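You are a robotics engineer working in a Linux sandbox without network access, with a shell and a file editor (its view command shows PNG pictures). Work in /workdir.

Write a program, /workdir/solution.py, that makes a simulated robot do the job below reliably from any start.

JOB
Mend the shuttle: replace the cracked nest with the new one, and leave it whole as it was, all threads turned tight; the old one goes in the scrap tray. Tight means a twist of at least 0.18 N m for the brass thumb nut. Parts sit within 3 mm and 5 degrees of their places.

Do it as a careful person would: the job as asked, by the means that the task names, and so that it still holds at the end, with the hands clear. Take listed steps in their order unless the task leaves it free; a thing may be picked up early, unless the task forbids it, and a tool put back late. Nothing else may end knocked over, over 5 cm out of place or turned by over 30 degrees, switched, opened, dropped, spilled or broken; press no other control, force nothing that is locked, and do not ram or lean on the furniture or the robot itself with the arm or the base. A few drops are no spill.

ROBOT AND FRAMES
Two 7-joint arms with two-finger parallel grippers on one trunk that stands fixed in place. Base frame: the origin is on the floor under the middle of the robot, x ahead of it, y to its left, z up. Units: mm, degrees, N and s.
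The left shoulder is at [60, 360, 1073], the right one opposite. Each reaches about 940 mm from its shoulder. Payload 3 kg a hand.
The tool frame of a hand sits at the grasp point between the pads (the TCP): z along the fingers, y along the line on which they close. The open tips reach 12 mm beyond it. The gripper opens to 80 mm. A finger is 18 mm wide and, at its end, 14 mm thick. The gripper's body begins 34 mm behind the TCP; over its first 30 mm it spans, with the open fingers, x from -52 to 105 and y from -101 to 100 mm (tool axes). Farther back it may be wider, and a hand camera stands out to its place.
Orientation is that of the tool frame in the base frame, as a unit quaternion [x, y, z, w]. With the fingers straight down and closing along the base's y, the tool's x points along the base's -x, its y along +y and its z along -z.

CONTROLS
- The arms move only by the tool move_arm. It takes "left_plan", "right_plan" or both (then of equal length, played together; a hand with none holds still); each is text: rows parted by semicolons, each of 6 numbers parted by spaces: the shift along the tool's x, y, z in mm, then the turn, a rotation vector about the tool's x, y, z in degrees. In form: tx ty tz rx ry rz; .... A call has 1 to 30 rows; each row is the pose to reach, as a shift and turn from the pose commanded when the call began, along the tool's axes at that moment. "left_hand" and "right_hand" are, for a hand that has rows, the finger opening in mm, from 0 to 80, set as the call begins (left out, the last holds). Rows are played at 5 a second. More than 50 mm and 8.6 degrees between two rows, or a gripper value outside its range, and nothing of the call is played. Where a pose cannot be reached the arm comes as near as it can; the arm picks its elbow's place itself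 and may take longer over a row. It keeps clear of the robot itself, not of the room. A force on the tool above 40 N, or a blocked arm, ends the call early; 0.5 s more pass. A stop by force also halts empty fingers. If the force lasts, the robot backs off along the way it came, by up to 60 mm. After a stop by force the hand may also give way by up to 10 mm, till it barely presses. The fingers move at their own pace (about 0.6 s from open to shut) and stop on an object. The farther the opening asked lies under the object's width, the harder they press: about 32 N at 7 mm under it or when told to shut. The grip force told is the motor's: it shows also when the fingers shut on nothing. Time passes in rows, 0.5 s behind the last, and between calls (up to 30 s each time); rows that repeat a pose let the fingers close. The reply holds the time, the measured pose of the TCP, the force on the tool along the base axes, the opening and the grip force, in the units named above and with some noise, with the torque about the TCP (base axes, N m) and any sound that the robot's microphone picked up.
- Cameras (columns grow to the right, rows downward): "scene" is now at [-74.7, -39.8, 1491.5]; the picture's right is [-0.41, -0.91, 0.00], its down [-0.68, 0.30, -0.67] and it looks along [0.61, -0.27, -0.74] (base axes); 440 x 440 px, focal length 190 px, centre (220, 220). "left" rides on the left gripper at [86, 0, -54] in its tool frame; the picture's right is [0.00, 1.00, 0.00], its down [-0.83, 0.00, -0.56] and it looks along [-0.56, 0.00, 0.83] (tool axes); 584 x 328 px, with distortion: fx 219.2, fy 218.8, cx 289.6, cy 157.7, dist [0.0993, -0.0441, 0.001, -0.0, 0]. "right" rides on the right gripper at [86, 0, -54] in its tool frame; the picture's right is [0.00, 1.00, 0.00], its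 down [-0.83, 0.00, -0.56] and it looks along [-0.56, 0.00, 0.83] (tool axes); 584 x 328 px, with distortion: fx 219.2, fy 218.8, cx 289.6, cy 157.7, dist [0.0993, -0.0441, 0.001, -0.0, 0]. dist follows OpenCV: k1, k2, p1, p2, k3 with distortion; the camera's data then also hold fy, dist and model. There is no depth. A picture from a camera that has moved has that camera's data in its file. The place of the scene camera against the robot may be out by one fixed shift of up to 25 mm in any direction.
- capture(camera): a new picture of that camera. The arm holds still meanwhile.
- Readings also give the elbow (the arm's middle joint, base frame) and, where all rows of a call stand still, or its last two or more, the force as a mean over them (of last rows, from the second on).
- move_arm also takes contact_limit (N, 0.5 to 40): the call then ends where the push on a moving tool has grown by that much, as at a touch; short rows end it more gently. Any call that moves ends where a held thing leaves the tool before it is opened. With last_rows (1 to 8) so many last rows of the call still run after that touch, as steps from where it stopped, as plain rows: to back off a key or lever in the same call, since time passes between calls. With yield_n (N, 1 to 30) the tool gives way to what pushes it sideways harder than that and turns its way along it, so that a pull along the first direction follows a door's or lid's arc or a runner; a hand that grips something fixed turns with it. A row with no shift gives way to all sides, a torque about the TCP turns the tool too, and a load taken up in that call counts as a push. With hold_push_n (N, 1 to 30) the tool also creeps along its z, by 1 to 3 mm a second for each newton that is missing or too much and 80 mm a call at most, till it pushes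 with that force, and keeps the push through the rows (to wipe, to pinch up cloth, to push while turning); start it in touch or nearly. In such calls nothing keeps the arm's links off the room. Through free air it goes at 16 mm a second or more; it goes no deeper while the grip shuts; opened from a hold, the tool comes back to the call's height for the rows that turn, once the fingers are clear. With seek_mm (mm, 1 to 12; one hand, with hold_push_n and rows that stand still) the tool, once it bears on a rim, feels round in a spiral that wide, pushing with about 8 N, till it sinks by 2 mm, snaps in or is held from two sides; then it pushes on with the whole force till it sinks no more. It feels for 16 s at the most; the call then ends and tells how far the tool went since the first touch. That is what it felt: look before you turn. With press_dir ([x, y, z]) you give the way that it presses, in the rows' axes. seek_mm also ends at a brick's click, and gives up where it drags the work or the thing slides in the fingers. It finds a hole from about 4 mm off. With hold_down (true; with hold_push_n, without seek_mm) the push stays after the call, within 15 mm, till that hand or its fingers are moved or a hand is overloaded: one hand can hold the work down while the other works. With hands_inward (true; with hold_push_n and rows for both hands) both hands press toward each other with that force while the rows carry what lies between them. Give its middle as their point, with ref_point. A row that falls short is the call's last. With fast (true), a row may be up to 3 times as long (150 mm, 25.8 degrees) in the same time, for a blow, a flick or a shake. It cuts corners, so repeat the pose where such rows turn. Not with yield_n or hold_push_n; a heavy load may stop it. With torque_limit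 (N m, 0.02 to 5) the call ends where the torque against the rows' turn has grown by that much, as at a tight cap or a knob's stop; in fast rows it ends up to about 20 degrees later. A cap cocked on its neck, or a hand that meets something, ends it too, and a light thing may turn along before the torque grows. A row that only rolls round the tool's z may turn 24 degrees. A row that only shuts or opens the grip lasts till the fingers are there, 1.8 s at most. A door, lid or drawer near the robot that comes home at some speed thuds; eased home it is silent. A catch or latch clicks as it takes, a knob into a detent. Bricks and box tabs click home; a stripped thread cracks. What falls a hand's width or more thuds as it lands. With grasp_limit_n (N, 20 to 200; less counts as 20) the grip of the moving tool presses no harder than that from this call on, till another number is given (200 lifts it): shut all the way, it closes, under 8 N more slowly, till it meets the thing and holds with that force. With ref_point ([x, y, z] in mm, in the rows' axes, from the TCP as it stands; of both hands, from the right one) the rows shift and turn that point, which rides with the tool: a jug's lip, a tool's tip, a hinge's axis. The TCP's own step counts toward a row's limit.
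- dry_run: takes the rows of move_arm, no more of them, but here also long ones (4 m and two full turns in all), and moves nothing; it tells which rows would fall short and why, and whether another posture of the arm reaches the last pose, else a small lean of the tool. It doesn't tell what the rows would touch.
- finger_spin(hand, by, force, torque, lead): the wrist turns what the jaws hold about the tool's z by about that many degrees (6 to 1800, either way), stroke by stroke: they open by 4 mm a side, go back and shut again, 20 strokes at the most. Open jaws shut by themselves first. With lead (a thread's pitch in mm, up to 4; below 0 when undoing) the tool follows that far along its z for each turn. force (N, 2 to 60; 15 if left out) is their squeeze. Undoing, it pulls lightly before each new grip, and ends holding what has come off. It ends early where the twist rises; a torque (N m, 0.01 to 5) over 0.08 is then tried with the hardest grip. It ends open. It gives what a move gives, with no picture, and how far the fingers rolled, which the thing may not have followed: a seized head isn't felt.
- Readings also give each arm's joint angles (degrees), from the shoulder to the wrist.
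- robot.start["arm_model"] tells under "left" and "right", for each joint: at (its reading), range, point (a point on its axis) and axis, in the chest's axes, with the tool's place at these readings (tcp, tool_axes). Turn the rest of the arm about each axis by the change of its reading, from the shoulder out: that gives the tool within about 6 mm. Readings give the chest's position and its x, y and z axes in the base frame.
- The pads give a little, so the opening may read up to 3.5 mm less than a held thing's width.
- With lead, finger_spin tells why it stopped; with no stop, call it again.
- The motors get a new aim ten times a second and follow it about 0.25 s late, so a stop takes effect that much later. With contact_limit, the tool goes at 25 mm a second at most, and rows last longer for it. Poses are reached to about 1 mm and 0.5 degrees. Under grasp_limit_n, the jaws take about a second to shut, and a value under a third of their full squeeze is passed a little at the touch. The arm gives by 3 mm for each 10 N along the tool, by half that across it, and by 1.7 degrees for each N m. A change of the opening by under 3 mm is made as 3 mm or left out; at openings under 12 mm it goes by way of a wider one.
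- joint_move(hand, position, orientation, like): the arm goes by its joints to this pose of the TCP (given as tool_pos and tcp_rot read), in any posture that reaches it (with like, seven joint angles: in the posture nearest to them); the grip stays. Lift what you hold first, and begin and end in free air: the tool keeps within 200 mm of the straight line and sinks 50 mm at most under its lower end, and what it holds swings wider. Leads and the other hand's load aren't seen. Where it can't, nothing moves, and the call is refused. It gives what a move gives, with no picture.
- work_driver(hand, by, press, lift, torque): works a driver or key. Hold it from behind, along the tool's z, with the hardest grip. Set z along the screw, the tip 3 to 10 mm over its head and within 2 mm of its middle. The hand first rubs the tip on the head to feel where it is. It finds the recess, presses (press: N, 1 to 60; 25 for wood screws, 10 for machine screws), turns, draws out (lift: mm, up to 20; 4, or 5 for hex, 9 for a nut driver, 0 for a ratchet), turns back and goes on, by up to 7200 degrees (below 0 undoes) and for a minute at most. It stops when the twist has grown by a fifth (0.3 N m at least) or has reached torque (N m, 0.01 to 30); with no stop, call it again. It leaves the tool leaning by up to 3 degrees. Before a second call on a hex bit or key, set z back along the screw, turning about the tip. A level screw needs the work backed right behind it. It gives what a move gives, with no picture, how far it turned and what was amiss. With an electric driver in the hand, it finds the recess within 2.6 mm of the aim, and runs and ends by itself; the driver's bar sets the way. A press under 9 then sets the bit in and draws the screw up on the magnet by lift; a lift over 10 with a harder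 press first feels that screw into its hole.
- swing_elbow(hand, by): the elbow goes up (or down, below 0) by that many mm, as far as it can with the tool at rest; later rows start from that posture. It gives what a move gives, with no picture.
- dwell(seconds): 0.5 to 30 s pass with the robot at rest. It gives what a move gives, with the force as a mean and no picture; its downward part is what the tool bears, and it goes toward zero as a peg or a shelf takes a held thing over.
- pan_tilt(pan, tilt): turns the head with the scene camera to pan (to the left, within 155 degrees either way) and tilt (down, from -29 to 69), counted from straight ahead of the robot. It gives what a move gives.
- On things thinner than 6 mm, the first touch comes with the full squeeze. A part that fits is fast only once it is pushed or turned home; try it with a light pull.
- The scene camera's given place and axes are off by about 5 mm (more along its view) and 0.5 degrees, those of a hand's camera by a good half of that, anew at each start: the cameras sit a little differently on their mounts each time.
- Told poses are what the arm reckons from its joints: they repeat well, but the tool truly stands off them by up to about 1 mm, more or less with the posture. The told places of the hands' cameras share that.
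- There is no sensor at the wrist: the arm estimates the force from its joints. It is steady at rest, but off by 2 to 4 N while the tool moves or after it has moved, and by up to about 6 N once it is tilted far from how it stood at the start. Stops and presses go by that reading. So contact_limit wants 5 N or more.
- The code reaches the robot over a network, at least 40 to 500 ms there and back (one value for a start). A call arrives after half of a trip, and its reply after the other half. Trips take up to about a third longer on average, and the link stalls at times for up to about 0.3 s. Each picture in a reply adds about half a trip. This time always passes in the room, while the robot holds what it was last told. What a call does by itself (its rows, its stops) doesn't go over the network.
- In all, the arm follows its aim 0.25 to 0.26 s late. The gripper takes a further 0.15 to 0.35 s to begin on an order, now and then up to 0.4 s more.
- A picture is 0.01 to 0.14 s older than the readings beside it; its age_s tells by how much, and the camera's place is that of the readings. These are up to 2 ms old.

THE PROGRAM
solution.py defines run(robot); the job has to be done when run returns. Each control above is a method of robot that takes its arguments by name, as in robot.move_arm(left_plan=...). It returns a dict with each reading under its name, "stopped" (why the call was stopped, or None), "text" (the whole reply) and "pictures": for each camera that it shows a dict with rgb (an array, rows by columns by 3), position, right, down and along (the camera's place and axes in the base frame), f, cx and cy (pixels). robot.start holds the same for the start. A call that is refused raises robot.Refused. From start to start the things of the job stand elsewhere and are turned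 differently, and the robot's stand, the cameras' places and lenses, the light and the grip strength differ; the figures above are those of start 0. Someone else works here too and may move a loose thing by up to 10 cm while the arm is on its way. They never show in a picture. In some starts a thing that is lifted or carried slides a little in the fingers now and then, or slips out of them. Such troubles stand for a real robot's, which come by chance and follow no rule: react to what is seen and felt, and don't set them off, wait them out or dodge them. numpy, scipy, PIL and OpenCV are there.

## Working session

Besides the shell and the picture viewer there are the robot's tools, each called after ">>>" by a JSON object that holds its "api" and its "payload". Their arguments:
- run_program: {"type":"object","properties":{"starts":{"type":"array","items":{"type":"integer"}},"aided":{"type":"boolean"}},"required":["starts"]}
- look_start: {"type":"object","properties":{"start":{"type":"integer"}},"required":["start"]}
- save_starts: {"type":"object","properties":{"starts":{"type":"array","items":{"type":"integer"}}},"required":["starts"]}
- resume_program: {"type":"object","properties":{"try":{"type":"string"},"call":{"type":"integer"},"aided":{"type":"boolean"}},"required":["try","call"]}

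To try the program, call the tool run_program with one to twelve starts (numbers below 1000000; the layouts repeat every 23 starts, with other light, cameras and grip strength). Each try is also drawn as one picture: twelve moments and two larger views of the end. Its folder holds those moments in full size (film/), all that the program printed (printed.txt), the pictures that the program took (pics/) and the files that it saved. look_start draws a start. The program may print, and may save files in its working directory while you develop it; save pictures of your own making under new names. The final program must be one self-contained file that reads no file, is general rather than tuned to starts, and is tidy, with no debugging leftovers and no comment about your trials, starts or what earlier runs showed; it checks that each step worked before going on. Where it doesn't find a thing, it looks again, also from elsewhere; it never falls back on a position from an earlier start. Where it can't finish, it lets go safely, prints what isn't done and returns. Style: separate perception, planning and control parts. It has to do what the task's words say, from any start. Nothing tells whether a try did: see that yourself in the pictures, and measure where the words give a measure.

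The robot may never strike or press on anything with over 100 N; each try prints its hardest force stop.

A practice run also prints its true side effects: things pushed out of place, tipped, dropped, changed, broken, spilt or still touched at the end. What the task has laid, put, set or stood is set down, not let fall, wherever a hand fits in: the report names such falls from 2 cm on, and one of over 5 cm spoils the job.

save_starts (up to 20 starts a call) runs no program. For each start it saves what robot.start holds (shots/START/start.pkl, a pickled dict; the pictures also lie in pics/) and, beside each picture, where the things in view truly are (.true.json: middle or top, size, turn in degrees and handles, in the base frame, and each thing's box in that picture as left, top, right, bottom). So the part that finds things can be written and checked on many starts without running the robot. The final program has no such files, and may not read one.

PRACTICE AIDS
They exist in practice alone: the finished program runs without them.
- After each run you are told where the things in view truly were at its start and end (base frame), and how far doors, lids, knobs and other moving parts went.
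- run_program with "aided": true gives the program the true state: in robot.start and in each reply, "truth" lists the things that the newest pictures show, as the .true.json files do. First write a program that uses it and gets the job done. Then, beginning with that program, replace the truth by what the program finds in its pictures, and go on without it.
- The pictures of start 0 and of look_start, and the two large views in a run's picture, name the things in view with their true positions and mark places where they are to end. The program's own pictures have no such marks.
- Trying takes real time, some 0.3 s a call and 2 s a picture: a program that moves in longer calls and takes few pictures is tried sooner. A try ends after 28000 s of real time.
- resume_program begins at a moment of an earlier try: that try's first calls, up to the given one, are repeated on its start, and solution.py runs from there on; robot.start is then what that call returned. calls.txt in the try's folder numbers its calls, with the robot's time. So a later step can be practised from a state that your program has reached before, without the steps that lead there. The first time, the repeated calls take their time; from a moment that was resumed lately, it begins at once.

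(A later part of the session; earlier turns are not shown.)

View /workdir/tmp/m0.png

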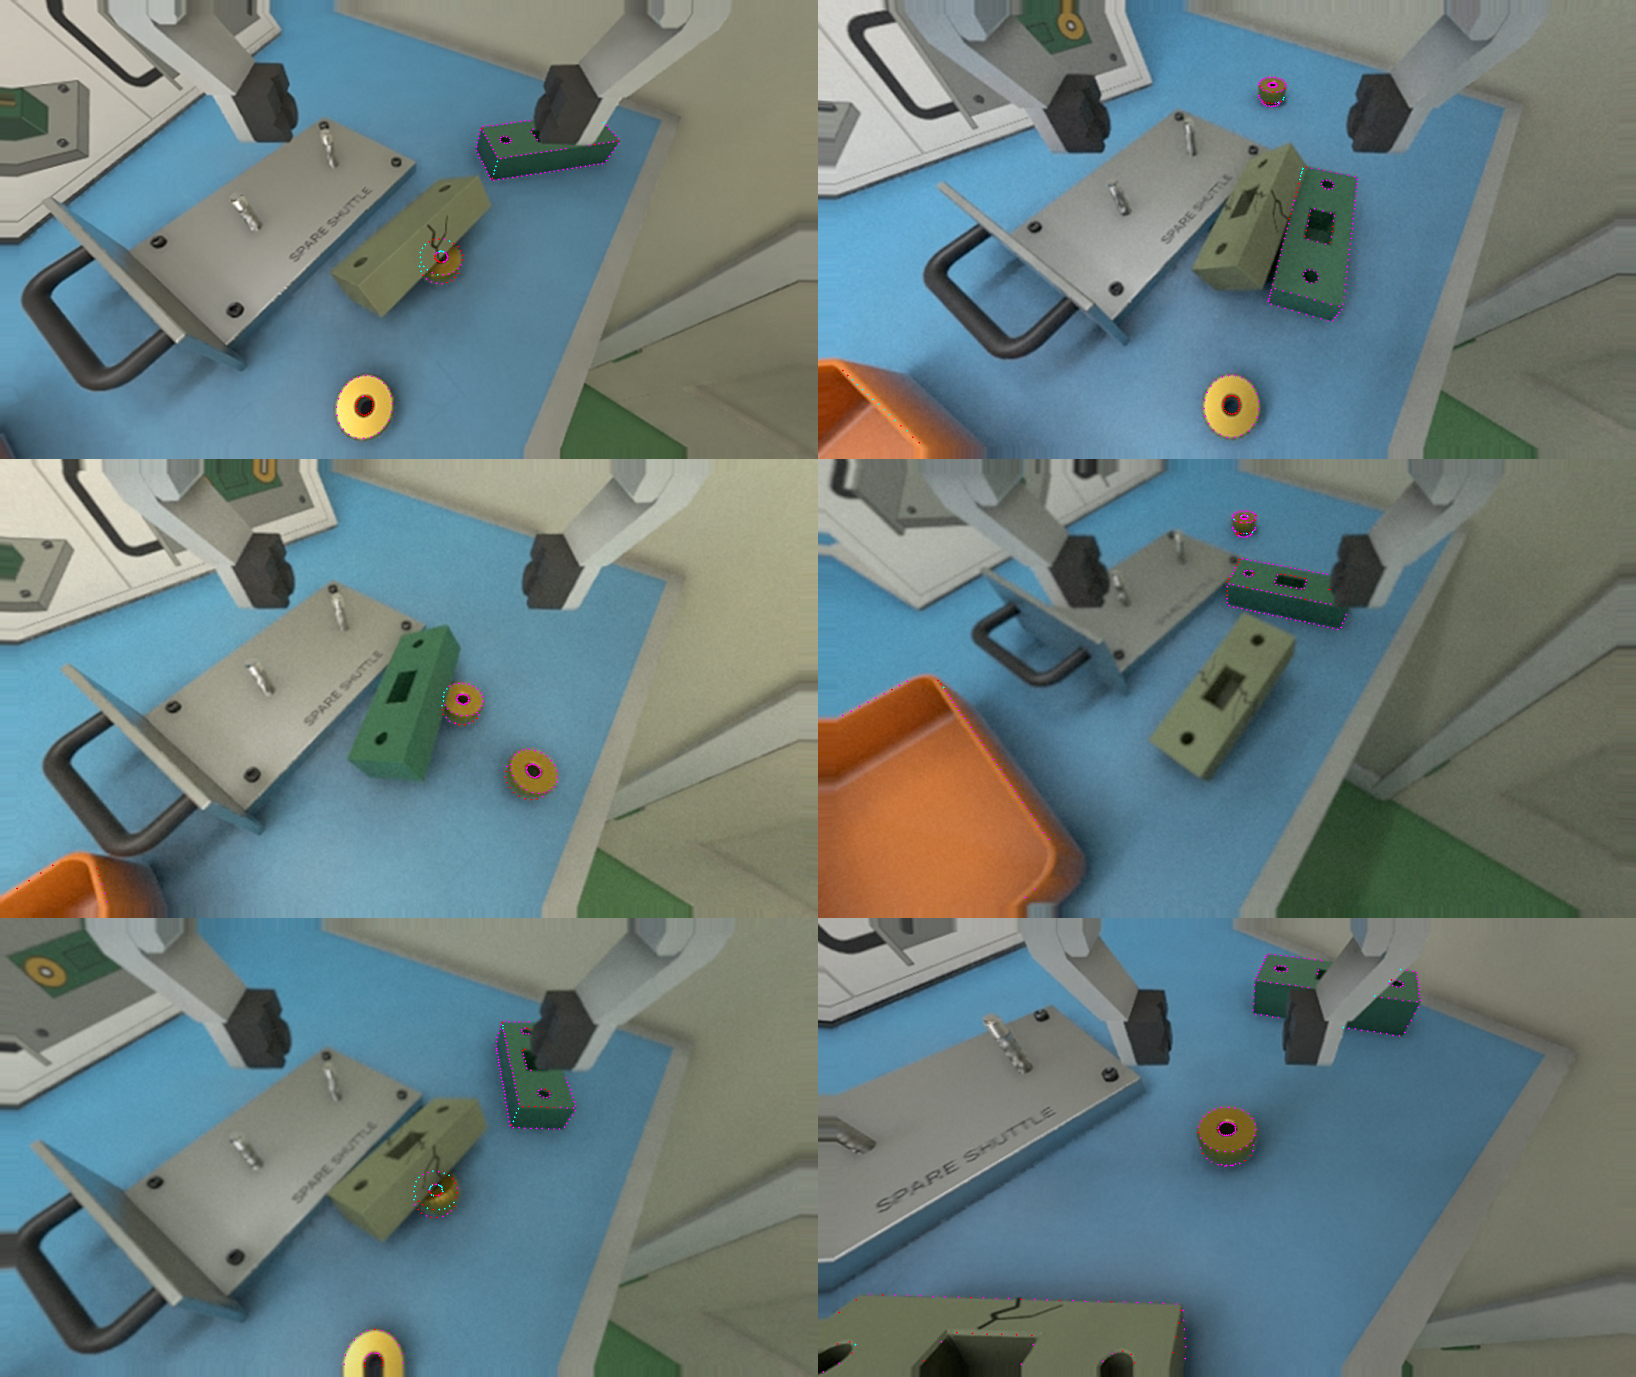

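```bash
cd /workdir/dev/src; wc -l *; cat 00_head* 10_geometry* 20_shapes* 30_view*
```

```text
    7 00_head.py
  229 10_geometry.py
   93 20_shapes.py
  186 30_view.py
  206 40_find.py
   86 45_room.py
  150 50_scene.py
  324 60_plan.py
   90 70_arm.py
  501 80_job.py
 1872 total
"""Mends the shuttle: takes off the thumb nuts, scraps the cracked nest, fits the new one and tightens the nuts.

The right arm does the work and sees with its hand camera. Perception fits known
shapes to edges and colours and keeps a map of the scene; planning chooses grasps,
places and routes that are clear; control takes the steps and checks each of them.
"""

import collections
import contextlib
import functools
import itertools

import cv2
import numpy as np
from scipy import ndimage
from scipy.spatial import ConvexHull
from scipy.spatial.transform import Rotation


class Trouble(Exception):
    """A step did not work out."""


# =============================================================================
# Geometry (mm and degrees; poses of things are 4 x 4 matrices)
# =============================================================================

LOWEST_YAW = -135.0


def turn(axis, degrees):
    """The pose that turns about the x, y or z axis."""
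    i, j = {'x': (1, 2), 'y': (2, 0), 'z': (0, 1)}[axis]
    c, s = np.cos(np.radians(degrees)), np.sin(np.radians(degrees))
    pose = np.eye(4)
    pose[[i, i, j, j], [i, j, i, j]] = c, -s, s, c
    return pose


def shift(x=0.0, y=0.0, z=0.0):
    pose = np.eye(4)
    pose[:3, 3] = x, y, z
    return pose


def nudge(change):
    """The pose of a shift (first three numbers) and a rotation vector (last three)."""
    pose = shift(*change[:3])
    pose[:3, :3] = cv2.Rodrigues(np.radians(np.asarray(change[3:6], float)))[0]
    return pose


def inverse(pose):
    back = np.eye(4)
    back[:3, :3] = pose[:3, :3].T
    back[:3, 3] = -pose[:3, :3].T @ pose[:3, 3]
    return back


def carry(pose, points):
    return np.asarray(points, float) @ pose[:3, :3].T + pose[:3, 3]


def heading(vector):
    return np.degrees(np.arctan2(vector[1], vector[0]))


def tilt_of(pose):
    """The angle between a thing's own z axis and the vertical."""
    return np.degrees(np.arccos(np.clip(pose[2, 2], -1, 1)))


def ring(radius, z, x=0.0, y=0.0, count=24):
    a = np.linspace(0, 2 * np.pi, count + 1)
    return np.c_[x + radius * np.cos(a), y + radius * np.sin(a), np.full(count + 1, float(z))]


def oblong(xs, ys, z):
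    return np.array([(xs[i], ys[j], z) for i, j in ((0, 0), (1, 0), (1, 1), (0, 1), (0, 0))], float)


def tool_pose(at, yaw=0.0, lean=0.0, roll=0.0):
    """The tool pointing down, turned about the vertical, then about its own y and x."""
    return shift(*at) @ turn('z', yaw) @ turn('y', 180 + lean) @ turn('x', roll)


def tool_angles(pose):
    """Yaw, lean and roll of a tool pose; the yaw counts through the range of the wrist without a jump."""
    yaw = (heading(-pose[:, 0]) - LOWEST_YAW) % 360 + LOWEST_YAW
    return np.array([yaw, np.degrees(np.arcsin(pose[2, 0].clip(-1, 1))), heading(-pose[2, 2:0:-1])])


def angle_between(a, b):
    return np.degrees(np.arccos(np.clip((np.trace(a[:3, :3].T @ b[:3, :3]) - 1) / 2, -1, 1)))


def distance(a, b):
    return np.linalg.norm(a[:3, 3] - b[:3, 3])


def above(pose, height):
    return shift(z=height) @ pose


def spun(pose, degrees, axis):
    """The pose turned about the vertical through a point."""
    return shift(*axis) @ turn('z', degrees) @ shift(*-axis) @ pose


def squared(pose, direction):
    """The pose turned in place so that the nearest of its axes lies along a direction."""
    along = direction @ pose[:3, :3]
    nearest = np.abs(along).argmax()
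    tip = Rotation.align_vectors([direction], [pose[:3, nearest] * np.sign(along[nearest])])[0]
    return frame(pose[:3, 3], tip.apply(pose[:3, :3].T))


def frame(at, axes):
    """The pose with its origin and its x, y and z axes as given."""
    pose = shift(*at)
    pose[:3, :3] = Rotation.from_matrix(np.transpose(axes)).as_matrix()
    return pose


def glide(start, end, step=45.0, swing=8.0):
    """Evenly spaced tool poses from the start (left out) to the end."""
    a, b = (np.r_[pose[:3, 3], tool_angles(pose)] for pose in (start, end))
    count = int(np.ceil(max(np.linalg.norm(b[:3] - a[:3]) / step, np.abs(b - a)[3:].sum() / swing, 1)))
    return [tool_pose(c[:3], *c[3:]) for c in np.linspace(a, b, count + 1)[1:]]


class Solid:
    """A convex body, given by its corners."""

    def __init__(self, corners):
        self.corners = np.asarray(corners, float)
        self.planes = np.unique(ConvexHull(self.corners).equations.round(5), axis=0)

    @classmethod
    def box(cls, xs, ys, zs):
        return cls(list(itertools.product(xs, ys, zs)))

    @classmethod
    def drum(cls, radius, zs, x=0.0, y=0.0):
        return cls(np.vstack([ring(radius, z, x, y, 16)[:-1] for z in zs]))

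    def surface(self, spacing):
        """Points all over the body's faces."""
        points = [self.corners]
        for a, b, c in self.corners[ConvexHull(self.corners).simplices]:
            count = int(np.linalg.norm([a - b, b - c, c - a], axis=1).max() / spacing) + 1
            points.append([a + ((b - a) * i + (c - a) * j) / count
                           for i in range(count + 1) for j in range(count + 1 - i)])
        points = np.vstack(points)
        kept = np.unique(np.round(points / spacing), axis=0, return_index=True)[1]
        return np.vstack([self.corners, points[kept]])

    def gap(self, points):
        """Distance of the points from the body (a lower bound; below zero inside)."""
        return (points @ self.planes[:, :3].T + self.planes[:, 3]).max(-1)

    def hides(self, eye, points, skin):
        """Whether the body, less a thin skin, lies between the eye and each point."""
        near = self.planes[:, :3] @ eye + self.planes[:, 3] + skin
        slope = (points - eye) @ self.planes[:, :3].T
        cross = -near / np.where(np.abs(slope) < 1e-9, 1e-9, slope)
        enter = np.where(slope < -1e-9, cross, 0.0).max(1)
        leave = np.where(slope > -1e-9, cross, 1.0).min(1)
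        return enter < np.minimum(leave, 1.0)


class Shape:
    """Convex bodies, and the lines on them that show as edges in a picture."""

    def __init__(self, solids, lines=(), spacing=4.0):
        self.solids = list(solids)
        self.corners = np.vstack([solid.corners for solid in self.solids])
        points, tangents = [np.zeros((0, 3))], [np.zeros((0, 3))]
        for line in lines:
            for a, b in zip(line[:-1], line[1:]):
                a, b = np.asarray(a, float), np.asarray(b, float)
                length = np.linalg.norm(b - a)
                count = max(1, int(length / spacing))
                points.append(a + np.outer((np.arange(count) + 0.5) / count, b - a))
                tangents.append(np.tile((b - a) / length, (count, 1)))
        self.points, self.tangents = np.vstack(points), np.vstack(tangents)

    def surface(self):
        return np.vstack([solid.surface(np.clip(np.ptp(solid.corners, axis=0).min() / 4, 6, 18))
                          for solid in self.solids])

    def core(self):
        """Points that lie well inside the shape's outline from any side."""
        return np.vstack([0.75 * solid.surface(np.ptp(solid.corners, axis=0).max() / 12) + 0.25 * solid.corners.mean(0)
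                          for solid in self.solids])


class Thing:
    """A shape at a pose."""

    def __init__(self, shape, pose):
        self.shape, self.pose = shape, pose

    @property
    def at(self):
        return self.pose[:3, 3]

    def moved(self, pose):
        return Thing(self.shape, pose @ self.pose)

    def gap(self, points):
        local = carry(inverse(self.pose), points)
        return np.min([solid.gap(local) for solid in self.shape.solids], axis=0)

    def hides(self, eye, points, skin=0.5):
        back = inverse(self.pose)
        eye, points = carry(back, eye), carry(back, points)
        return np.any([solid.hides(eye, points, skin) for solid in self.shape.solids], axis=0)

    def grazed(self, eye, points):
        """Whether points of the thing lie far back on a face that the eye sees edge-on."""
        sight = eye - points
        return self.hides(eye, points + 12 * sight / np.linalg.norm(sight, axis=1, keepdims=True), skin=-0.7)

    def lowest(self):
        return carry(self.pose, self.shape.corners)[:, 2].min()

    def highest(self):
        return carry(self.pose, self.shape.corners)[:, 2].max()

    def settled(self):
        """The thing as it comes to rest, when let go, on the nearest of its sides."""
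        level = Thing(self.shape, squared(self.pose, np.array([0.0, 0.0, 1.0])))
        return level.moved(shift(z=self.lowest() - level.lowest()))


# =============================================================================
# What is known beforehand: the shapes of the hand and of the parts
# =============================================================================

# The hand, in the tool's frame. A finger's own y starts at its pad.
CAMERA_SEAT = shift(86.4, 0, -54.2) @ turn('y', -34.2) @ turn('z', 90)
FINGER = Shape([Solid.box((-9, 9), (-1, 14), (-6, 12)),
                Solid([(x, y, z) for x in (-10, 10) for y, z in ((6, -6), (15, -6), (14, -24), (25, -24))]),
                Solid.box((-11, 11), (8, 26), (-36, -22))])
FINGER_MARKS = Shape([Solid.box((-1, 1), (15, 17), (-36, -34))],
                     [[(8.9, 1.5, 9.5), (8.9, 12.5, 9.5)], [(8.9, 9.3, -5), (8.9, 9.3, 9)],
                      [(8.9, 14.2, -5), (8.9, 14.2, 9)], [(7.5, 7.9, -5.9), (-7.5, 7.9, -5.9)],
                      [(-8.9, 1, -5.3), (-8.9, 6.5, -5.3)]], spacing=1.6)
PALM = Shape([Solid([(side * x, y, z) for side in (-1, 1) for y in (-101, 101)
                     for x, z in ((19, -34), (27, -55), (32, -125))]),
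              Solid.box((-53, -25), (-18, 18), (-85, -44)),
              Solid([(x, y, z) for y in (-17, 17) for x, z in ((97, -46), (115, -70), (92, -87), (30, -97), (74, -60))]),
              Solid.drum(47, (-290, -105)),
              Solid.drum(24, (-160, -110), -50, -50)])
OPEN = 80.0

# Colours as ranges of hue and a least strength, with the blue mat as the reference.
MAT_CHROMA = np.array([-0.48, -0.30])
HUES = {'blue': (190, 235, 0.27), 'green': (130, 185, 0.22), 'olive': (80, 130, 0.12),
        'brass': (62, 115, 0.45), 'orange': (5, 75, 0.25)}
MAT_RIM = 14.0

# The thumb nut, from the middle of its head; the collar is below.
NUT = Shape([Solid.drum(13.5, (-5.6, 5.8)), Solid.drum(9.1, (-11.7, -5))],
            [ring(13.2, 6.1), ring(4.0, 5.7), ring(13.1, -5.7), ring(9.1, -11.7), ring(3.9, -11.7)])
NUT_DROP, NUT_WIDTH = 12.0, 27.0
PITCH, THREAD = 1.25, 6.5    # how far it travels on its stud in one turn, and in all

# The nest, from its middle: two stud holes, and a pocket on top.
STUDS = (-38.0, 38.0)
NEST = Shape([Solid.box((-52, 52), (-20, 20), (-11.8, 11.8))],
             [oblong((-51.7, 51.7), (-19.9, 19.9), z) for z in (-11.8, 11.7)]
             + [[(x, y, -11), (x, y, 11)] for x in (-51.7, 51.7) for y in (-19.9, 19.9)]
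             + [oblong((-12.9, 12.9), (-7.9, 7.9), 11.7)]
             + [ring(4.6, z, x, count=10) for x in STUDS for z in (-11.8, 11.7)])
NEST_DROP, NEST_WIDTH = 12.0, 40.0
IN_POCKET = list(itertools.product((-8, 0, 8), (-4, 0, 4), [NEST_DROP]))
ROUND_POCKET = list(itertools.product((-21, -8, 8, 21), (-14, 14), [NEST_DROP]))

# The tray, from the middle of its underside.
TRAY_FLOOR, TRAY_INSIDE = 4.0, np.array([77.0, 52.0])
TRAY = Shape([Solid.box((-75, 75), (-50, 50), (0, TRAY_FLOOR))]
             + [Solid([(x, side * y, z) for x in (-73, 73) for y, z in ((49, 1), (52, 1), (52, 40), (54.5, 40))])
                for side in (-1, 1)]
             + [Solid([(side * x, y, z) for y in (-48, 48) for x, z in ((74, 1), (77, 1), (77, 40), (79.5, 40))])
                for side in (-1, 1)],
             [[(-68, side * 54.3, 39.6), (68, side * 54.3, 39.6)] for side in (-1, 1)]
             + [[(side * 79.3, -43, 39.6), (side * 79.3, 43, 39.6)] for side in (-1, 1)])

# The shuttle, from the bench under the middle of its nest; x points to its end wall and handle.
PLATE_TOP, STUD_TOP = 12.0, 45.0
SHUTTLE = Shape([Solid.box((-79, 100), (-51, 51), (0, PLATE_TOP - 0.2)),
                 Solid.box((100, 105), (-63, 63), (0, 58)),
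                 Solid.box((104, 146), (-48, 48), (22, 36))]
                + [Solid.drum(4, (PLATE_TOP - 1, STUD_TOP), x) for x in STUDS],
                [[(100, 51.3, 12), (-79.3, 51.3, 12), (-79.3, -51.3, 12), (100, -51.3, 12)],
                 [(100, -62.9, 58), (100, 62.9, 58)]]
                + [ring(4.6, 13.6, x, y, 10) for x in (-68, 84) for y in (-40, 40)])
NEST_SEAT = shift(z=PLATE_TOP + NEST_DROP)
NUT_SEATS = [shift(x, 0, PLATE_TOP + 2 * NEST_DROP + NUT_DROP) for x in STUDS]

FLOORS = np.array([0, TRAY_FLOOR, PLATE_TOP, 2 * NEST_DROP, PLATE_TOP + 2 * NEST_DROP, STUD_TOP])


class Kind:
    """A kind of loose part: its shape and colour, the ways it can lie on a level top, and the yaws to try."""

    def __init__(self, shape, colour, rests, yaws, guesses=2):
        self.shape, self.colour, self.yaws, self.guesses = shape, colour, yaws, guesses
        self.rests = [shift(z=-Thing(shape, rest).lowest()) @ rest for rest in rests]


NEST_RESTS = [turn('x', tilt) for tilt in (0, 180, 90, -90)] + [turn('y', 90), turn('y', 90) @ turn('x', 180)]
NUT_KIND = Kind(NUT, 'brass', [turn('x', tilt) for tilt in (0, 180, 90, 54)], range(0, 360, 30), 3)
NEW_KIND = Kind(NEST, 'green', NEST_RESTS, range(0, 180, 15))
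OLD_KIND = Kind(NEST, 'olive', NEST_RESTS, range(0, 180, 15))
TRAY_KIND = Kind(TRAY, 'orange', [np.eye(4)], range(0, 180, 15), 6)
NUTS = ('first nut', 'second nut')
KINDS = {'tray': TRAY_KIND, 'old nest': OLD_KIND, 'new nest': NEW_KIND, **dict.fromkeys(NUTS, NUT_KIND)}
SEATS = {'old nest': NEST_SEAT, 'new nest': NEST_SEAT, **dict(zip(NUTS, NUT_SEATS))}
AS_FOUND = {name: Thing(KINDS[name].shape, SEATS[name]) for name in ('old nest', *NUTS)}


def fingers_at(opening, shape=FINGER):
    """Both fingers in the tool's frame."""
    return [Thing(shape, np.diag([1.0, side, 1.0, 1.0]) @ shift(y=opening / 2)) for side in (1, -1)]


# =============================================================================
# Perception: pictures and model fitting
# =============================================================================

class Camera:
    """What is learnt about the hand camera: its true seat on the hand, and its colour cast."""

    def __init__(self):
        self.error = np.zeros(6)
        self.cast = None

    def seat(self, error=None):
        return CAMERA_SEAT @ nudge(self.error if error is None else error)


class View:
    """One picture of the hand camera, straightened; `cover` is what the hand itself puts in front of it."""

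    def __init__(self, picture, tool, opening, camera):
        self.tool, self.opening, self.camera = tool, opening, camera
        self.focal = np.array([picture['f'], picture.get('fy', picture['f'])], float)
        self.centre = np.array([picture['cx'], picture['cy']], float)
        lens = np.array([[self.focal[0], 0, self.centre[0]], [0, self.focal[1], self.centre[1]], [0, 0, 1]])
        rgb = np.asarray(picture['rgb'], np.float32)
        self.height, self.width = rgb.shape[:2]
        u, v = cv2.initUndistortRectifyMap(lens, np.asarray(picture.get('dist', np.zeros(5)), float),
                                           None, lens, (self.width, self.height), cv2.CV_32FC1)
        self.rgb = cv2.remap(rgb, u, v, cv2.INTER_CUBIC, borderMode=cv2.BORDER_REPLICATE).clip(0, 255)
        self.framed = (u > 1) & (u < self.width - 2) & (v > 1) & (v < self.height - 2)
        self.smooth = cv2.GaussianBlur(self.rgb, (0, 0), 0.6)
        self.colours = self._sort_colours()
        self.cover = [finger.moved(tool) for finger in fingers_at(opening)]

    def _sort_colours(self):
        """Masks of the colours that matter, by hue, with the blue mat as the reference for white."""
        level = np.log(self.smooth + 4)
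        chroma = np.dstack([level[..., 0] - level[..., 1], level[..., 1] - level[..., 2]])
        if self.camera.cast is None:
            blue = (chroma[..., 0] < -0.12) & (chroma.sum(2) < -0.25) & (chroma[..., 1] < 0.05)
            blue &= self.smooth[..., 1] > 40
            if blue.mean() > 0.04:
                self.camera.cast = np.median(chroma[blue], axis=0) - MAT_CHROMA
        if self.camera.cast is not None:
            chroma = chroma - self.camera.cast
        hue = np.degrees(np.arctan2(chroma[..., 1], chroma[..., 0])) % 360
        strength = np.hypot(chroma[..., 0], chroma[..., 1])
        masks = {name: (hue > low) & (hue < high) & (strength > least) & self.framed
                 for name, (low, high, least) in HUES.items()}
        blues = self.smooth[..., 2]
        masks['mat'] = masks['blue'] & (blues > 0.62 * np.median(blues[masks['blue']] if masks['blue'].any() else 0))
        masks['glare'] = (self.smooth > 0.9 * self.smooth.max((0, 1)))[..., :2].all(2)
        return masks

    def eye(self, error=None):
        """The camera's pose in the base frame."""
        return self.tool @ self.camera.seat(error)

    def project(self, points, eye=None):
        local = carry(inverse(self.eye() if eye is None else eye), points)
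        return local[..., :2] / np.maximum(local[..., 2:], 1.0) * self.focal + self.centre

    def rays(self, pixels):
        """The directions, in the base frame, in which pixels look."""
        local = np.c_[(np.reshape(pixels, (-1, 2)) - self.centre) / self.focal, np.ones(np.size(pixels) // 2)]
        return local @ self.eye()[:3, :3].T

    def onto_level(self, pixels, z):
        """Where the rays through pixels meet a level plane; those that do not are left out."""
        origin, rays = self.eye()[:3, 3], self.rays(pixels)
        rays = rays[rays[:, 2] < -0.1]
        return origin + rays * (z - origin[2]) / rays[:, 2:]

    def look_up(self, mask, pixels):
        """A mask's values at the pixels; False outside the picture."""
        u, v = np.round(pixels.clip(-1, 9999)).astype(int).T
        inside = (u >= 0) & (u < self.width) & (v >= 0) & (v < self.height)
        return inside & mask[v.clip(0, self.height - 1), u.clip(0, self.width - 1)]

    def showing(self, points, hiders):
        """The pixels of those of the points that are in sight."""
        eye, pixels = self.eye()[:3, 3], self.project(points)
        seen = self.look_up(self.framed, pixels)
        for hider in self.cover + hiders:
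            seen &= ~hider.hides(eye, points)
        return pixels[seen]

    def patch(self, things):
        """The window of the picture in which the things lie, and the mask of them in it."""
        eye, hulls = self.eye(), []
        for thing in things:
            for solid in thing.shape.solids:
                corners = carry(thing.pose, solid.corners)
                if ((corners - eye[:3, 3]) @ eye[:3, 2]).min() > 5:
                    pixels = np.round(self.project(corners, eye).clip(-4000, 4000) * 8).astype(np.int32)
                    hulls.append(cv2.convexHull(pixels)[:, 0])
        every = np.vstack(hulls or [np.zeros((1, 2), np.int32)]) // 8
        size = np.array([self.width, self.height], np.int32)
        low = every.min(0).clip(0, size - 1)
        high = (every.max(0) + 2).clip(low + 1, size)
        mask = np.zeros((high - low)[::-1], np.uint8)
        for hull in hulls:
            cv2.fillConvexPoly(mask, (hull - 8 * low).astype(np.int32), 1, cv2.LINE_8, 3)
        return np.s_[low[1]:high[1], low[0]:high[0]], mask

    def outline(self, things, grow=0):
        """The mask of the pixels that the things cover."""
        whole = np.zeros((self.height, self.width), np.uint8)
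        window, mask = self.patch(things)
        whole[window] = mask
        return cv2.dilate(whole, np.ones((2 * grow + 1,) * 2, np.uint8)) > 0

    def trace(self, thing, eye, hiders, reach):
        """Search across the thing's visible lines for edges in the picture.

        Gives the numbers of the model points, the normals of their lines (shorter where
        they are very near), the pixels of the edges and how clear each edge is (0 to 1).
        """
        points = carry(thing.pose, thing.shape.points)
        pixels = self.project(points, eye)
        along = self.project(points + thing.shape.tangents @ thing.pose[:3, :3].T * 0.1, eye) - pixels
        seen = self.look_up(self.framed, pixels) & ~thing.grazed(eye[:3, 3], points)
        for hider in [thing, *hiders]:
            seen &= ~hider.hides(eye[:3, 3], points)
        index = np.flatnonzero(seen)
        if not len(index):
            return index, np.zeros((0, 2)), np.zeros((0, 2)), np.zeros(0)
        pixels, along = pixels[index], along[index]
        along /= np.linalg.norm(along, axis=1, keepdims=True) + 1e-9
        normals = along[:, ::-1] * [-1, 1]

        steps = np.arange(-np.ceil(2 * reach) - 2, np.ceil(2 * reach) + 3) / 2
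        profile = 0
        for side in (-1, 0, 1):
            grid = (pixels + side * along)[:, None] + steps[:, None] * normals[:, None]
            profile = profile + cv2.remap(self.smooth, grid.astype(np.float32), None, cv2.INTER_LINEAR) / 3
        rise = np.linalg.norm(profile[:, 2:] - profile[:, :-2], axis=2)
        middle, steps = rise[:, 1:-1], steps[2:-2]
        peaks = (middle >= rise[:, :-2]) & (middle > rise[:, 2:])
        best = (np.sqrt(middle) * peaks * np.exp(-(steps / reach) ** 2)).argmax(1)
        rows = np.arange(len(index))
        before, peak, after = (rise[rows, best + k] for k in range(3))
        offset = steps[best] + 0.25 * (after - before) / np.maximum(2 * peak - before - after, 1e-6)
        contrast = peak / (np.linalg.norm(profile[rows, best + 2], axis=1) + 40)
        clear = np.clip((contrast - 0.015) / 0.05, 0, 1) * peaks[rows, best]
        edges = pixels + np.clip(offset, -reach - 1, reach + 1)[:, None] * normals
        return index, normals * np.minimum(carry(inverse(eye), points[index])[:, 2:] / 80, 1), edges, clear


def fit_edges(model, start, spread, reaches=(4.0, 3.0, 2.0, 1.5)):
    """Adjust parameters till the model's lines lie on edges in the pictures.

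    model(parameters) lists (view, camera pose, thing, things that may hide it);
    spread tells how far each parameter may be from its start. Gives the
    parameters and the share of the visible model points that found their edge.
    """
    start, spread = np.asarray(start, float), np.asarray(spread, float)
    now, share = start.copy(), 0.0
    for reach in reaches:
        traces = [view.trace(thing, eye, hiders, reach) for view, eye, thing, hiders in model(now)]
        clear = np.concatenate([trace[3] for trace in traces])
        if len(clear) < 8:
            return start, 0.0

        def misses(parameters):
            return np.concatenate([
                ((view.project(carry(thing.pose, thing.shape.points[index]), eye) - edges) * normals).sum(1)
                for (view, eye, thing, _), (index, normals, edges, _) in zip(model(parameters), traces)])

        miss = misses(now)
        slopes = np.array([(misses(now + 0.01 * step) - miss) / 0.01 for step in np.diag(spread)]).T
        for scale in (0.6 * reach, 0.4 * reach, 0.3 * reach):
            weighted = slopes.T * clear / (1 + (miss / scale) ** 2)
            step = -np.linalg.solve(weighted @ slopes + np.eye(len(now)), weighted @ miss + (now - start) / spread)
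            now, miss = now + step * spread, miss + slopes @ step
        share = float(np.mean(np.sqrt(clear) * np.exp(-(miss / 1.0) ** 2)))
    return now, share


def blobs(mask, least, most=8):
    """The middles of the largest patches of a mask."""
    closed = cv2.morphologyEx(mask.astype(np.uint8), cv2.MORPH_CLOSE, np.ones((3, 3), np.uint8))
    _, _, stats, middles = cv2.connectedComponentsWithStats(closed)
    areas = stats[1:, cv2.CC_STAT_AREA]
    return [middles[1 + i] for i in np.argsort(-areas)[:most] if areas[i] >= least]
```

```bash
cd /workdir/dev/src; cat 40_find* 45_room*
```

```text
# =============================================================================
# Perception: finding the shuttle and the loose parts
# =============================================================================

def finger_model(views, error):
    return [(view, view.eye(error), finger.moved(view.tool), [])
            for view in views for finger in fingers_at(view.opening, FINGER_MARKS)]


def seat_camera(views, camera):
    """Find where the camera truly sits on the hand, from the open fingers in its pictures."""
    def error(p):
        return np.r_[p[:3], 0, 0, p[3]]

    fits = [fit_edges(lambda p: finger_model(views, error(p)), [x, y, z, 0], [3, 3, 4, 0.3], (5, 3, 2))
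            for x in (-2.5, 0, 2.5) for y in (-2.5, 0, 2.5) for z in (-5, -1, 3)]
    camera.error = error(max(fits, key=lambda fit: fit[1])[0])


def shuttle_model(views, pose, seated, error=None, hiders=()):
    """The shuttle and the parts seated on it (things in its frame), for fit_edges."""
    parts = [Thing(SHUTTLE, pose)] + [part.moved(pose) for part in seated]
    return [(view, view.eye(error), part, [*view.cover, *hiders, *(other for other in parts if other is not part)])
            for view in views for part in parts]


def slid(pose, change):
    """A pose shifted along the base's axes and turned about its own vertical."""
    return shift(*change[:3]) @ pose @ turn('z', change[3])


def fit_shuttle(views, pose, seated, hiders=(), spread=(1.0, 1.0, 0.7, 0.3), reaches=(3.0, 2.0, 1.5)):
    change, share = fit_edges(lambda p: shuttle_model(views, slid(pose, p), seated, None, hiders),
                              np.zeros(4), spread, reaches)
    return slid(pose, change), share


def fit_shuttle_and_camera(views, pose, seated, camera):
    """Refine the shuttle's pose and the camera's seat together."""
    fit, share = fit_edges(
        lambda p: shuttle_model(views, slid(pose, p[6:]), seated, p[:6]) + finger_model(views, p[:6]),
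        np.r_[camera.error, np.zeros(4)], [2, 2, 2, 0.3, 0.3, 0.3, 4, 4, 4, 2], (4.0, 3.0, 2.0, 1.5, 1.5))
    camera.error = fit[:6]
    return slid(pose, fit[6:]), share


def brass_points(views):
    """Places where brass-coloured patches of two views meet."""
    points = []
    for one, other in itertools.combinations(views, 2):
        a, b = one.eye()[:3, 3], other.eye()[:3, 3]
        for u, v in itertools.product(*(view.rays(blobs(view.colours['brass'], 25, 14)) for view in (one, other))):
            s, t = np.linalg.lstsq(np.c_[u, -v], b - a, rcond=None)[0]
            if 80 < min(s, t) and max(s, t) < 900 and np.linalg.norm(a + s * u - b - t * v) < 7:
                points.append((a + s * u + b + t * v) / 2)
    return points


def find_shuttle(views, seated):
    """The shuttle's pose, from two level brass nuts on an olive nest; None if the views do not show it."""
    def olive(pose):
        top = carry(pose @ NEST_SEAT, list(itertools.product((-20, -8, 8, 20), (-14, 14), [NEST_DROP])))
        return sum(view.look_up(view.colours['olive'], view.project(top)).sum() for view in views)

    guesses = [shift(*(a + b) / 2) @ turn('z', heading(b - a)) @ shift(z=-NUT_SEATS[0][2, 3] - 2)
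               for a, b in itertools.combinations(brass_points(views), 2)
               if abs(np.linalg.norm(b - a) - np.ptp(STUDS)) < 8 and abs(a[2] - b[2]) < 10]
    fits = [fit_shuttle(views, guess @ turn('z', end), seated, (), (5, 5, 8, 4), (5.0, 4.0, 3.0, 2.0, 1.5))
            for guess in sorted(guesses, key=olive, reverse=True)[:3] for end in (0, 180)]
    pose, share = max(fits, key=lambda fit: fit[1], default=(None, 0))
    return pose if share > 0.45 else None


Sighting = collections.namedtuple('Sighting', 'thing grade')
SURE, LIKELY, POSSIBLE = 0.8, 0.66, 0.45


def best_of(sightings):
    return max(sightings, key=lambda sighting: sighting.grade, default=Sighting(None, 0.0))


class Search:
    """Looks for a part in some views, by its colour and its edges, among other things that are known."""

    def __init__(self, kind, views, others, room):
        self.kind, self.views, self.others, self.room = kind, views, others, room
        alike = [other for other in others if kind.shape is NUT and other.shape is NUT]
        self.votes = []
        for view in views:
            blind = ~view.framed | view.outline(view.cover + alike, 1)
            known, mat = view.outline(others, 1), view.colours['mat']
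            shine = view.colours['glare'] & ~mat & (kind.colour == 'brass')
            self.votes.append(np.select([blind, view.colours[kind.colour], known, shine, mat],
                                        [0.0, 1.0, -0.1, 0.1, -1.0], -0.3).astype(np.float32))

    def tally(self, pose):
        """How well the part's colour fills its outline at this pose."""
        patches = [view.patch([Thing(self.kind.shape, pose)]) for view in self.views]
        return sum((votes[window] * mask).sum() for votes, (window, mask) in zip(self.votes, patches))

    def visible(self, thing, view):
        """Pixels in which the view should show the part, and how much of it is in sight."""
        pixels = view.showing(carry(thing.pose, thing.shape.core), self.others)
        return pixels, len(pixels) / len(thing.shape.core)

    def climb(self, pose, axes, steps=(8.0, 4.0, 2.0, 1.0)):
        """Shift and turn the part till its colour fills it best; axes are rows of a shift and a turn."""
        best = self.tally(pose)
        for step in steps:
            for _ in range(8):
                poses = [self.changed(pose, sign * step * axis) for axis in axes for sign in (-1, 1)]
                tallies = [self.tally(other) for other in poses]
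                if max(tallies) <= best + 1:
                    break
                pose, best = poses[int(np.argmax(tallies))], max(tallies)
        return pose

    @staticmethod
    def changed(pose, change):
        return shift(*pose[:3, 3]) @ nudge(change) @ shift(*-pose[:3, 3]) @ pose

    def settle(self, pose, axes, spread):
        """Fit the part's edges from this pose, and grade the result from 0 to 1."""
        def placed(p):
            return Thing(self.kind.shape, self.changed(pose, p @ axes))

        fit, share = fit_edges(lambda p: [(view, view.eye(), placed(p), view.cover + self.others)
                                          for view in self.views], np.zeros(len(axes)), spread)
        thing = placed(fit)
        return Sighting(thing, np.sqrt(share * self.colour_grade(thing)))

    def colour_grade(self, thing):
        """High where the views show the part's colour at its place."""
        own = np.concatenate([view.look_up(votes > 0, self.visible(thing, view)[0])
                              for view, votes in zip(self.views, self.votes)])
        return min(own.mean() / 0.7, 1.0) if len(own) > 0.2 * len(thing.shape.core) else 0.0

    def in_sight(self, thing):
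        return max(self.visible(thing, view)[1] for view in self.views)

    def refine(self, pose, free=False):
        """The best sighting near a pose: with the part lying as it does, or free to tilt and rise."""
        axes = np.diag([1.0, 1, 1, 2, 2, 2])
        fitted, spread = (axes, [3, 3, 3, 4, 4, 4]) if free else (axes[[0, 1, 2, 5]], [3, 3, 0.7, 2])
        starts = [pose]
        climbed = self.climb(pose, axes if free else axes[[0, 1, 5]])
        if distance(climbed, pose) < 6 or self.in_sight(Thing(self.kind.shape, climbed)) > 0.6:
            starts.append(climbed)
        thing, grade = best_of(self.settle(start, fitted, spread) for start in starts)
        return Sighting(thing.moved(shift(z=0 if free else pose[2, 3] - thing.at[2])), grade)

    def faced(self, nest):
        """A nest with its pocket on the face that shows a dark one; the outline does not tell top from bottom."""
        def shades(points):
            return np.concatenate([view.smooth.sum(2)[v, u] for view in self.views
                                   for u, v in [view.showing(points, [nest, *self.others]).round().astype(int).T]])

        for pose, other in itertools.permutations([nest.pose, nest.pose @ turn('x', 180)]):
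            inside, outside = shades(carry(pose, IN_POCKET)), shades(carry(pose, ROUND_POCKET))
            if min(len(inside), len(outside)) > 5:
                return Thing(NEST, pose if np.percentile(inside, 25) < 0.6 * np.median(outside) else other)
        return nest

    def footings(self, pixel, height, free):
        """Where a part may stand whose middle, so high above its foot, shows at the pixel."""
        for level in self.room.bench + FLOORS:
            for x, y, _ in self.views[-1].onto_level(pixel, level + height):
                below, above = np.min([other.gap([[x, y, level - 2], [x, y, level + 2]]) for other in self.others], 0)
                if free or (level == self.room.bench or below < 0) and above > 0:
                    yield shift(x, y, level)

    def anywhere(self, free=False, near=None):
        """The best sighting, standing on something level or (free) on or against anything, maybe near a place."""
        shape, found = self.kind.shape, []
        for rest, pixel in itertools.product(self.kind.rests, blobs(self.votes[-1] == 1, 40)):
            places = [place for place in self.footings(pixel, 0.6 * Thing(shape, rest).highest(), free)
                      if self.room.bears(Thing(shape, place @ rest))
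                      and (near is None or np.linalg.norm(place[:2, 3] - near[:2]) < 70)]
            poses = [place @ turn('z', yaw) @ rest for place in places for yaw in self.kind.yaws]
            for pose in sorted(poses, key=self.tally)[-self.kind.guesses:]:
                if self.colour_grade(Thing(shape, pose)) > 0.45:
                    thing, grade = self.refine(pose, free)
                    thing = self.faced(thing) if shape is NEST else thing
                    if self.in_sight(thing) > 0.6:
                        found.append(Sighting(thing, grade * (1 if tilt_of(thing.pose) < 20 else 0.96)))
        return best_of(found)

    def in_hand(self, pose):
        """The sighting of a held part, which may have slid and turned between the pads."""
        tool = self.views[-1].tool
        x, y, z = tool[:3, :3].T
        axes = np.array([np.r_[x, 0, 0, 0], np.r_[z, 0, 0, 0], np.r_[0, 0, 0, 2 * y],
                         np.r_[y, 0, 0, 0], np.r_[0, 0, 0, 2 * x], np.r_[0, 0, 0, 2 * z]])
        square = shift(*y * ((tool[:3, 3] - pose[:3, 3]) @ y)) @ squared(pose, y)
        slid = [self.changed(square, np.array(change) @ axes[:3])
                for change in itertools.product(range(-9, 10, 3), range(-3, 13, 3), range(-15, 16, 3))]
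        starts = [pose, square, self.climb(square, axes[:3], (4.0, 2.0, 1.0)), *sorted(slid, key=self.tally)[-16:]]
        fits = [self.settle(start, axes, [3, 3, 3, 0.3, 0.3, 0.3]) for start in starts]
        return max(fits, key=lambda fit: self.evidence(fit) * (1.1 if fit is fits[0] else 1))

    def evidence(self, sighting):
        """A good fit of many edges counts for more than a better one of a few."""
        edges = sum(len(view.trace(sighting.thing, view.eye(), view.cover, 1)[0]) for view in self.views)
        return (sighting.grade - POSSIBLE) * edges


# =============================================================================
# Perception: the free room over the bench
# =============================================================================

def mat_mask(view, things):
    """The large patches of bare mat in a view."""
    mat = view.colours['mat'] & ~view.outline(things + view.cover, 1)
    mat = cv2.morphologyEx(mat.astype(np.uint8), cv2.MORPH_OPEN, np.ones((3, 3), np.uint8))
    _, labels, stats, _ = cv2.connectedComponentsWithStats(mat)
    areas = np.r_[0, stats[1:, cv2.CC_STAT_AREA]]
    return (areas > max(0.03 * areas.max(), 300))[labels]


class Room:
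    """A map of what stands on the bench besides the known things.

    Wherever a view shows the mat, nothing is in the way of that ray. What stands
    behind the mat is taken to lean back no less than the instruction card, a wall
    rises at the mat's right edge, and all else that was not seen counts as taken.
    """

    CELL, CARD_SLOPE = 6.0, 2.75

    def __init__(self, views, things, centre):
        self.bench = centre[2]
        self.origin = centre - [330, 480, 0]
        self.grid = self.origin + self.CELL * np.moveaxis(np.indices((115, 160, 56)), 0, -1)
        self.wall = self._find_wall(views, things, centre)
        heights = self._carve(views, things)
        bare = ndimage.binary_closing(heights == 0, iterations=2)
        self.to_bare = ndimage.distance_transform_edt(~bare, self.CELL)
        self.to_bare[[0, -1], :] = self.to_bare[:, [0, -1]] = np.inf
        self.to_clutter = ndimage.distance_transform_edt(bare, self.CELL)

        x = self.grid[:, :, 0, 0]
        first, last = np.where(bare, x, np.inf).min(0), np.where(bare, x, -np.inf).max(0)
        heights = np.where(x > last, np.minimum(heights, self.CARD_SLOPE * (x - last)), heights)
        front = np.percentile(first[np.isfinite(first)], 50)
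        heights[bare | (x < front + self.CELL) | (self.wall_gap(self.grid[:, :, 0]) < MAT_RIM + 2 * self.CELL)] = 0
        self.heights = heights
        taken = self.grid[..., 2] - self.bench + self.CELL <= heights[..., None]
        self.gaps = (ndimage.distance_transform_edt(~taken, self.CELL) - self.CELL).astype(np.float32)

    def _find_wall(self, views, things, centre):
        """The wall's plane, from the longest edge of the mat's outline that faces right."""
        rim = np.vstack([view.onto_level(np.argwhere(mat_mask(view, things))[:, ::-1], self.bench) for view in views])
        rim = rim[np.abs(rim - centre).max(1) < 480, :2]
        hull = ConvexHull(rim)
        lengths = np.linalg.norm(np.diff(rim[hull.simplices], axis=1)[:, 0], axis=1)
        edge = hull.equations[np.argmax(lengths * (hull.equations[:, 1] < -0.8))]
        return np.r_[-edge[:2], 0, MAT_RIM - edge[2]]

    def _carve(self, views, things):
        """For each cell, the height from which the views show it to be free."""
        points = self.grid.reshape(-1, 3)
        free, hidden, foreign = np.zeros((3, len(points)), bool)
        for view in views:
            pixels = view.project(points)
            mat = mat_mask(view, things)
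            known = view.outline(things, 3) | view.outline(things, 14) & view.colours['blue']
            free |= view.look_up(mat, pixels)
            hidden |= view.look_up(known, pixels)
            foreign |= view.look_up(view.framed & ~mat & ~known & ~view.outline(view.cover, 4), pixels)
        free = (free | hidden & ~foreign).reshape(self.grid.shape[:3])
        return np.where(free.any(2), self.CELL * free.argmax(2), np.inf)

    def _read(self, table, points):
        cells = np.round((points - self.origin)[..., :table.ndim] / self.CELL).astype(int)
        return table[tuple(np.moveaxis(cells.clip(0, np.array(table.shape) - 1), -1, 0))]

    def wall_gap(self, points):
        return points @ self.wall[:3] + self.wall[3]

    def gap(self, points):
        """Distance of the points from the wall and from what stands on the bench."""
        return np.minimum(self._read(self.gaps, points), self.wall_gap(points))

    def bears(self, thing):
        """Whether a thing is over the mat, unlike a print on the card or the floor beyond the bench."""
        return np.median(self._read(self.to_bare, carry(thing.pose, thing.shape.corners))) < 20

    def bare_radius(self, points):
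        """How far the mat is bare round the points, known things aside."""
        return self._read(self.to_clutter, points)
```

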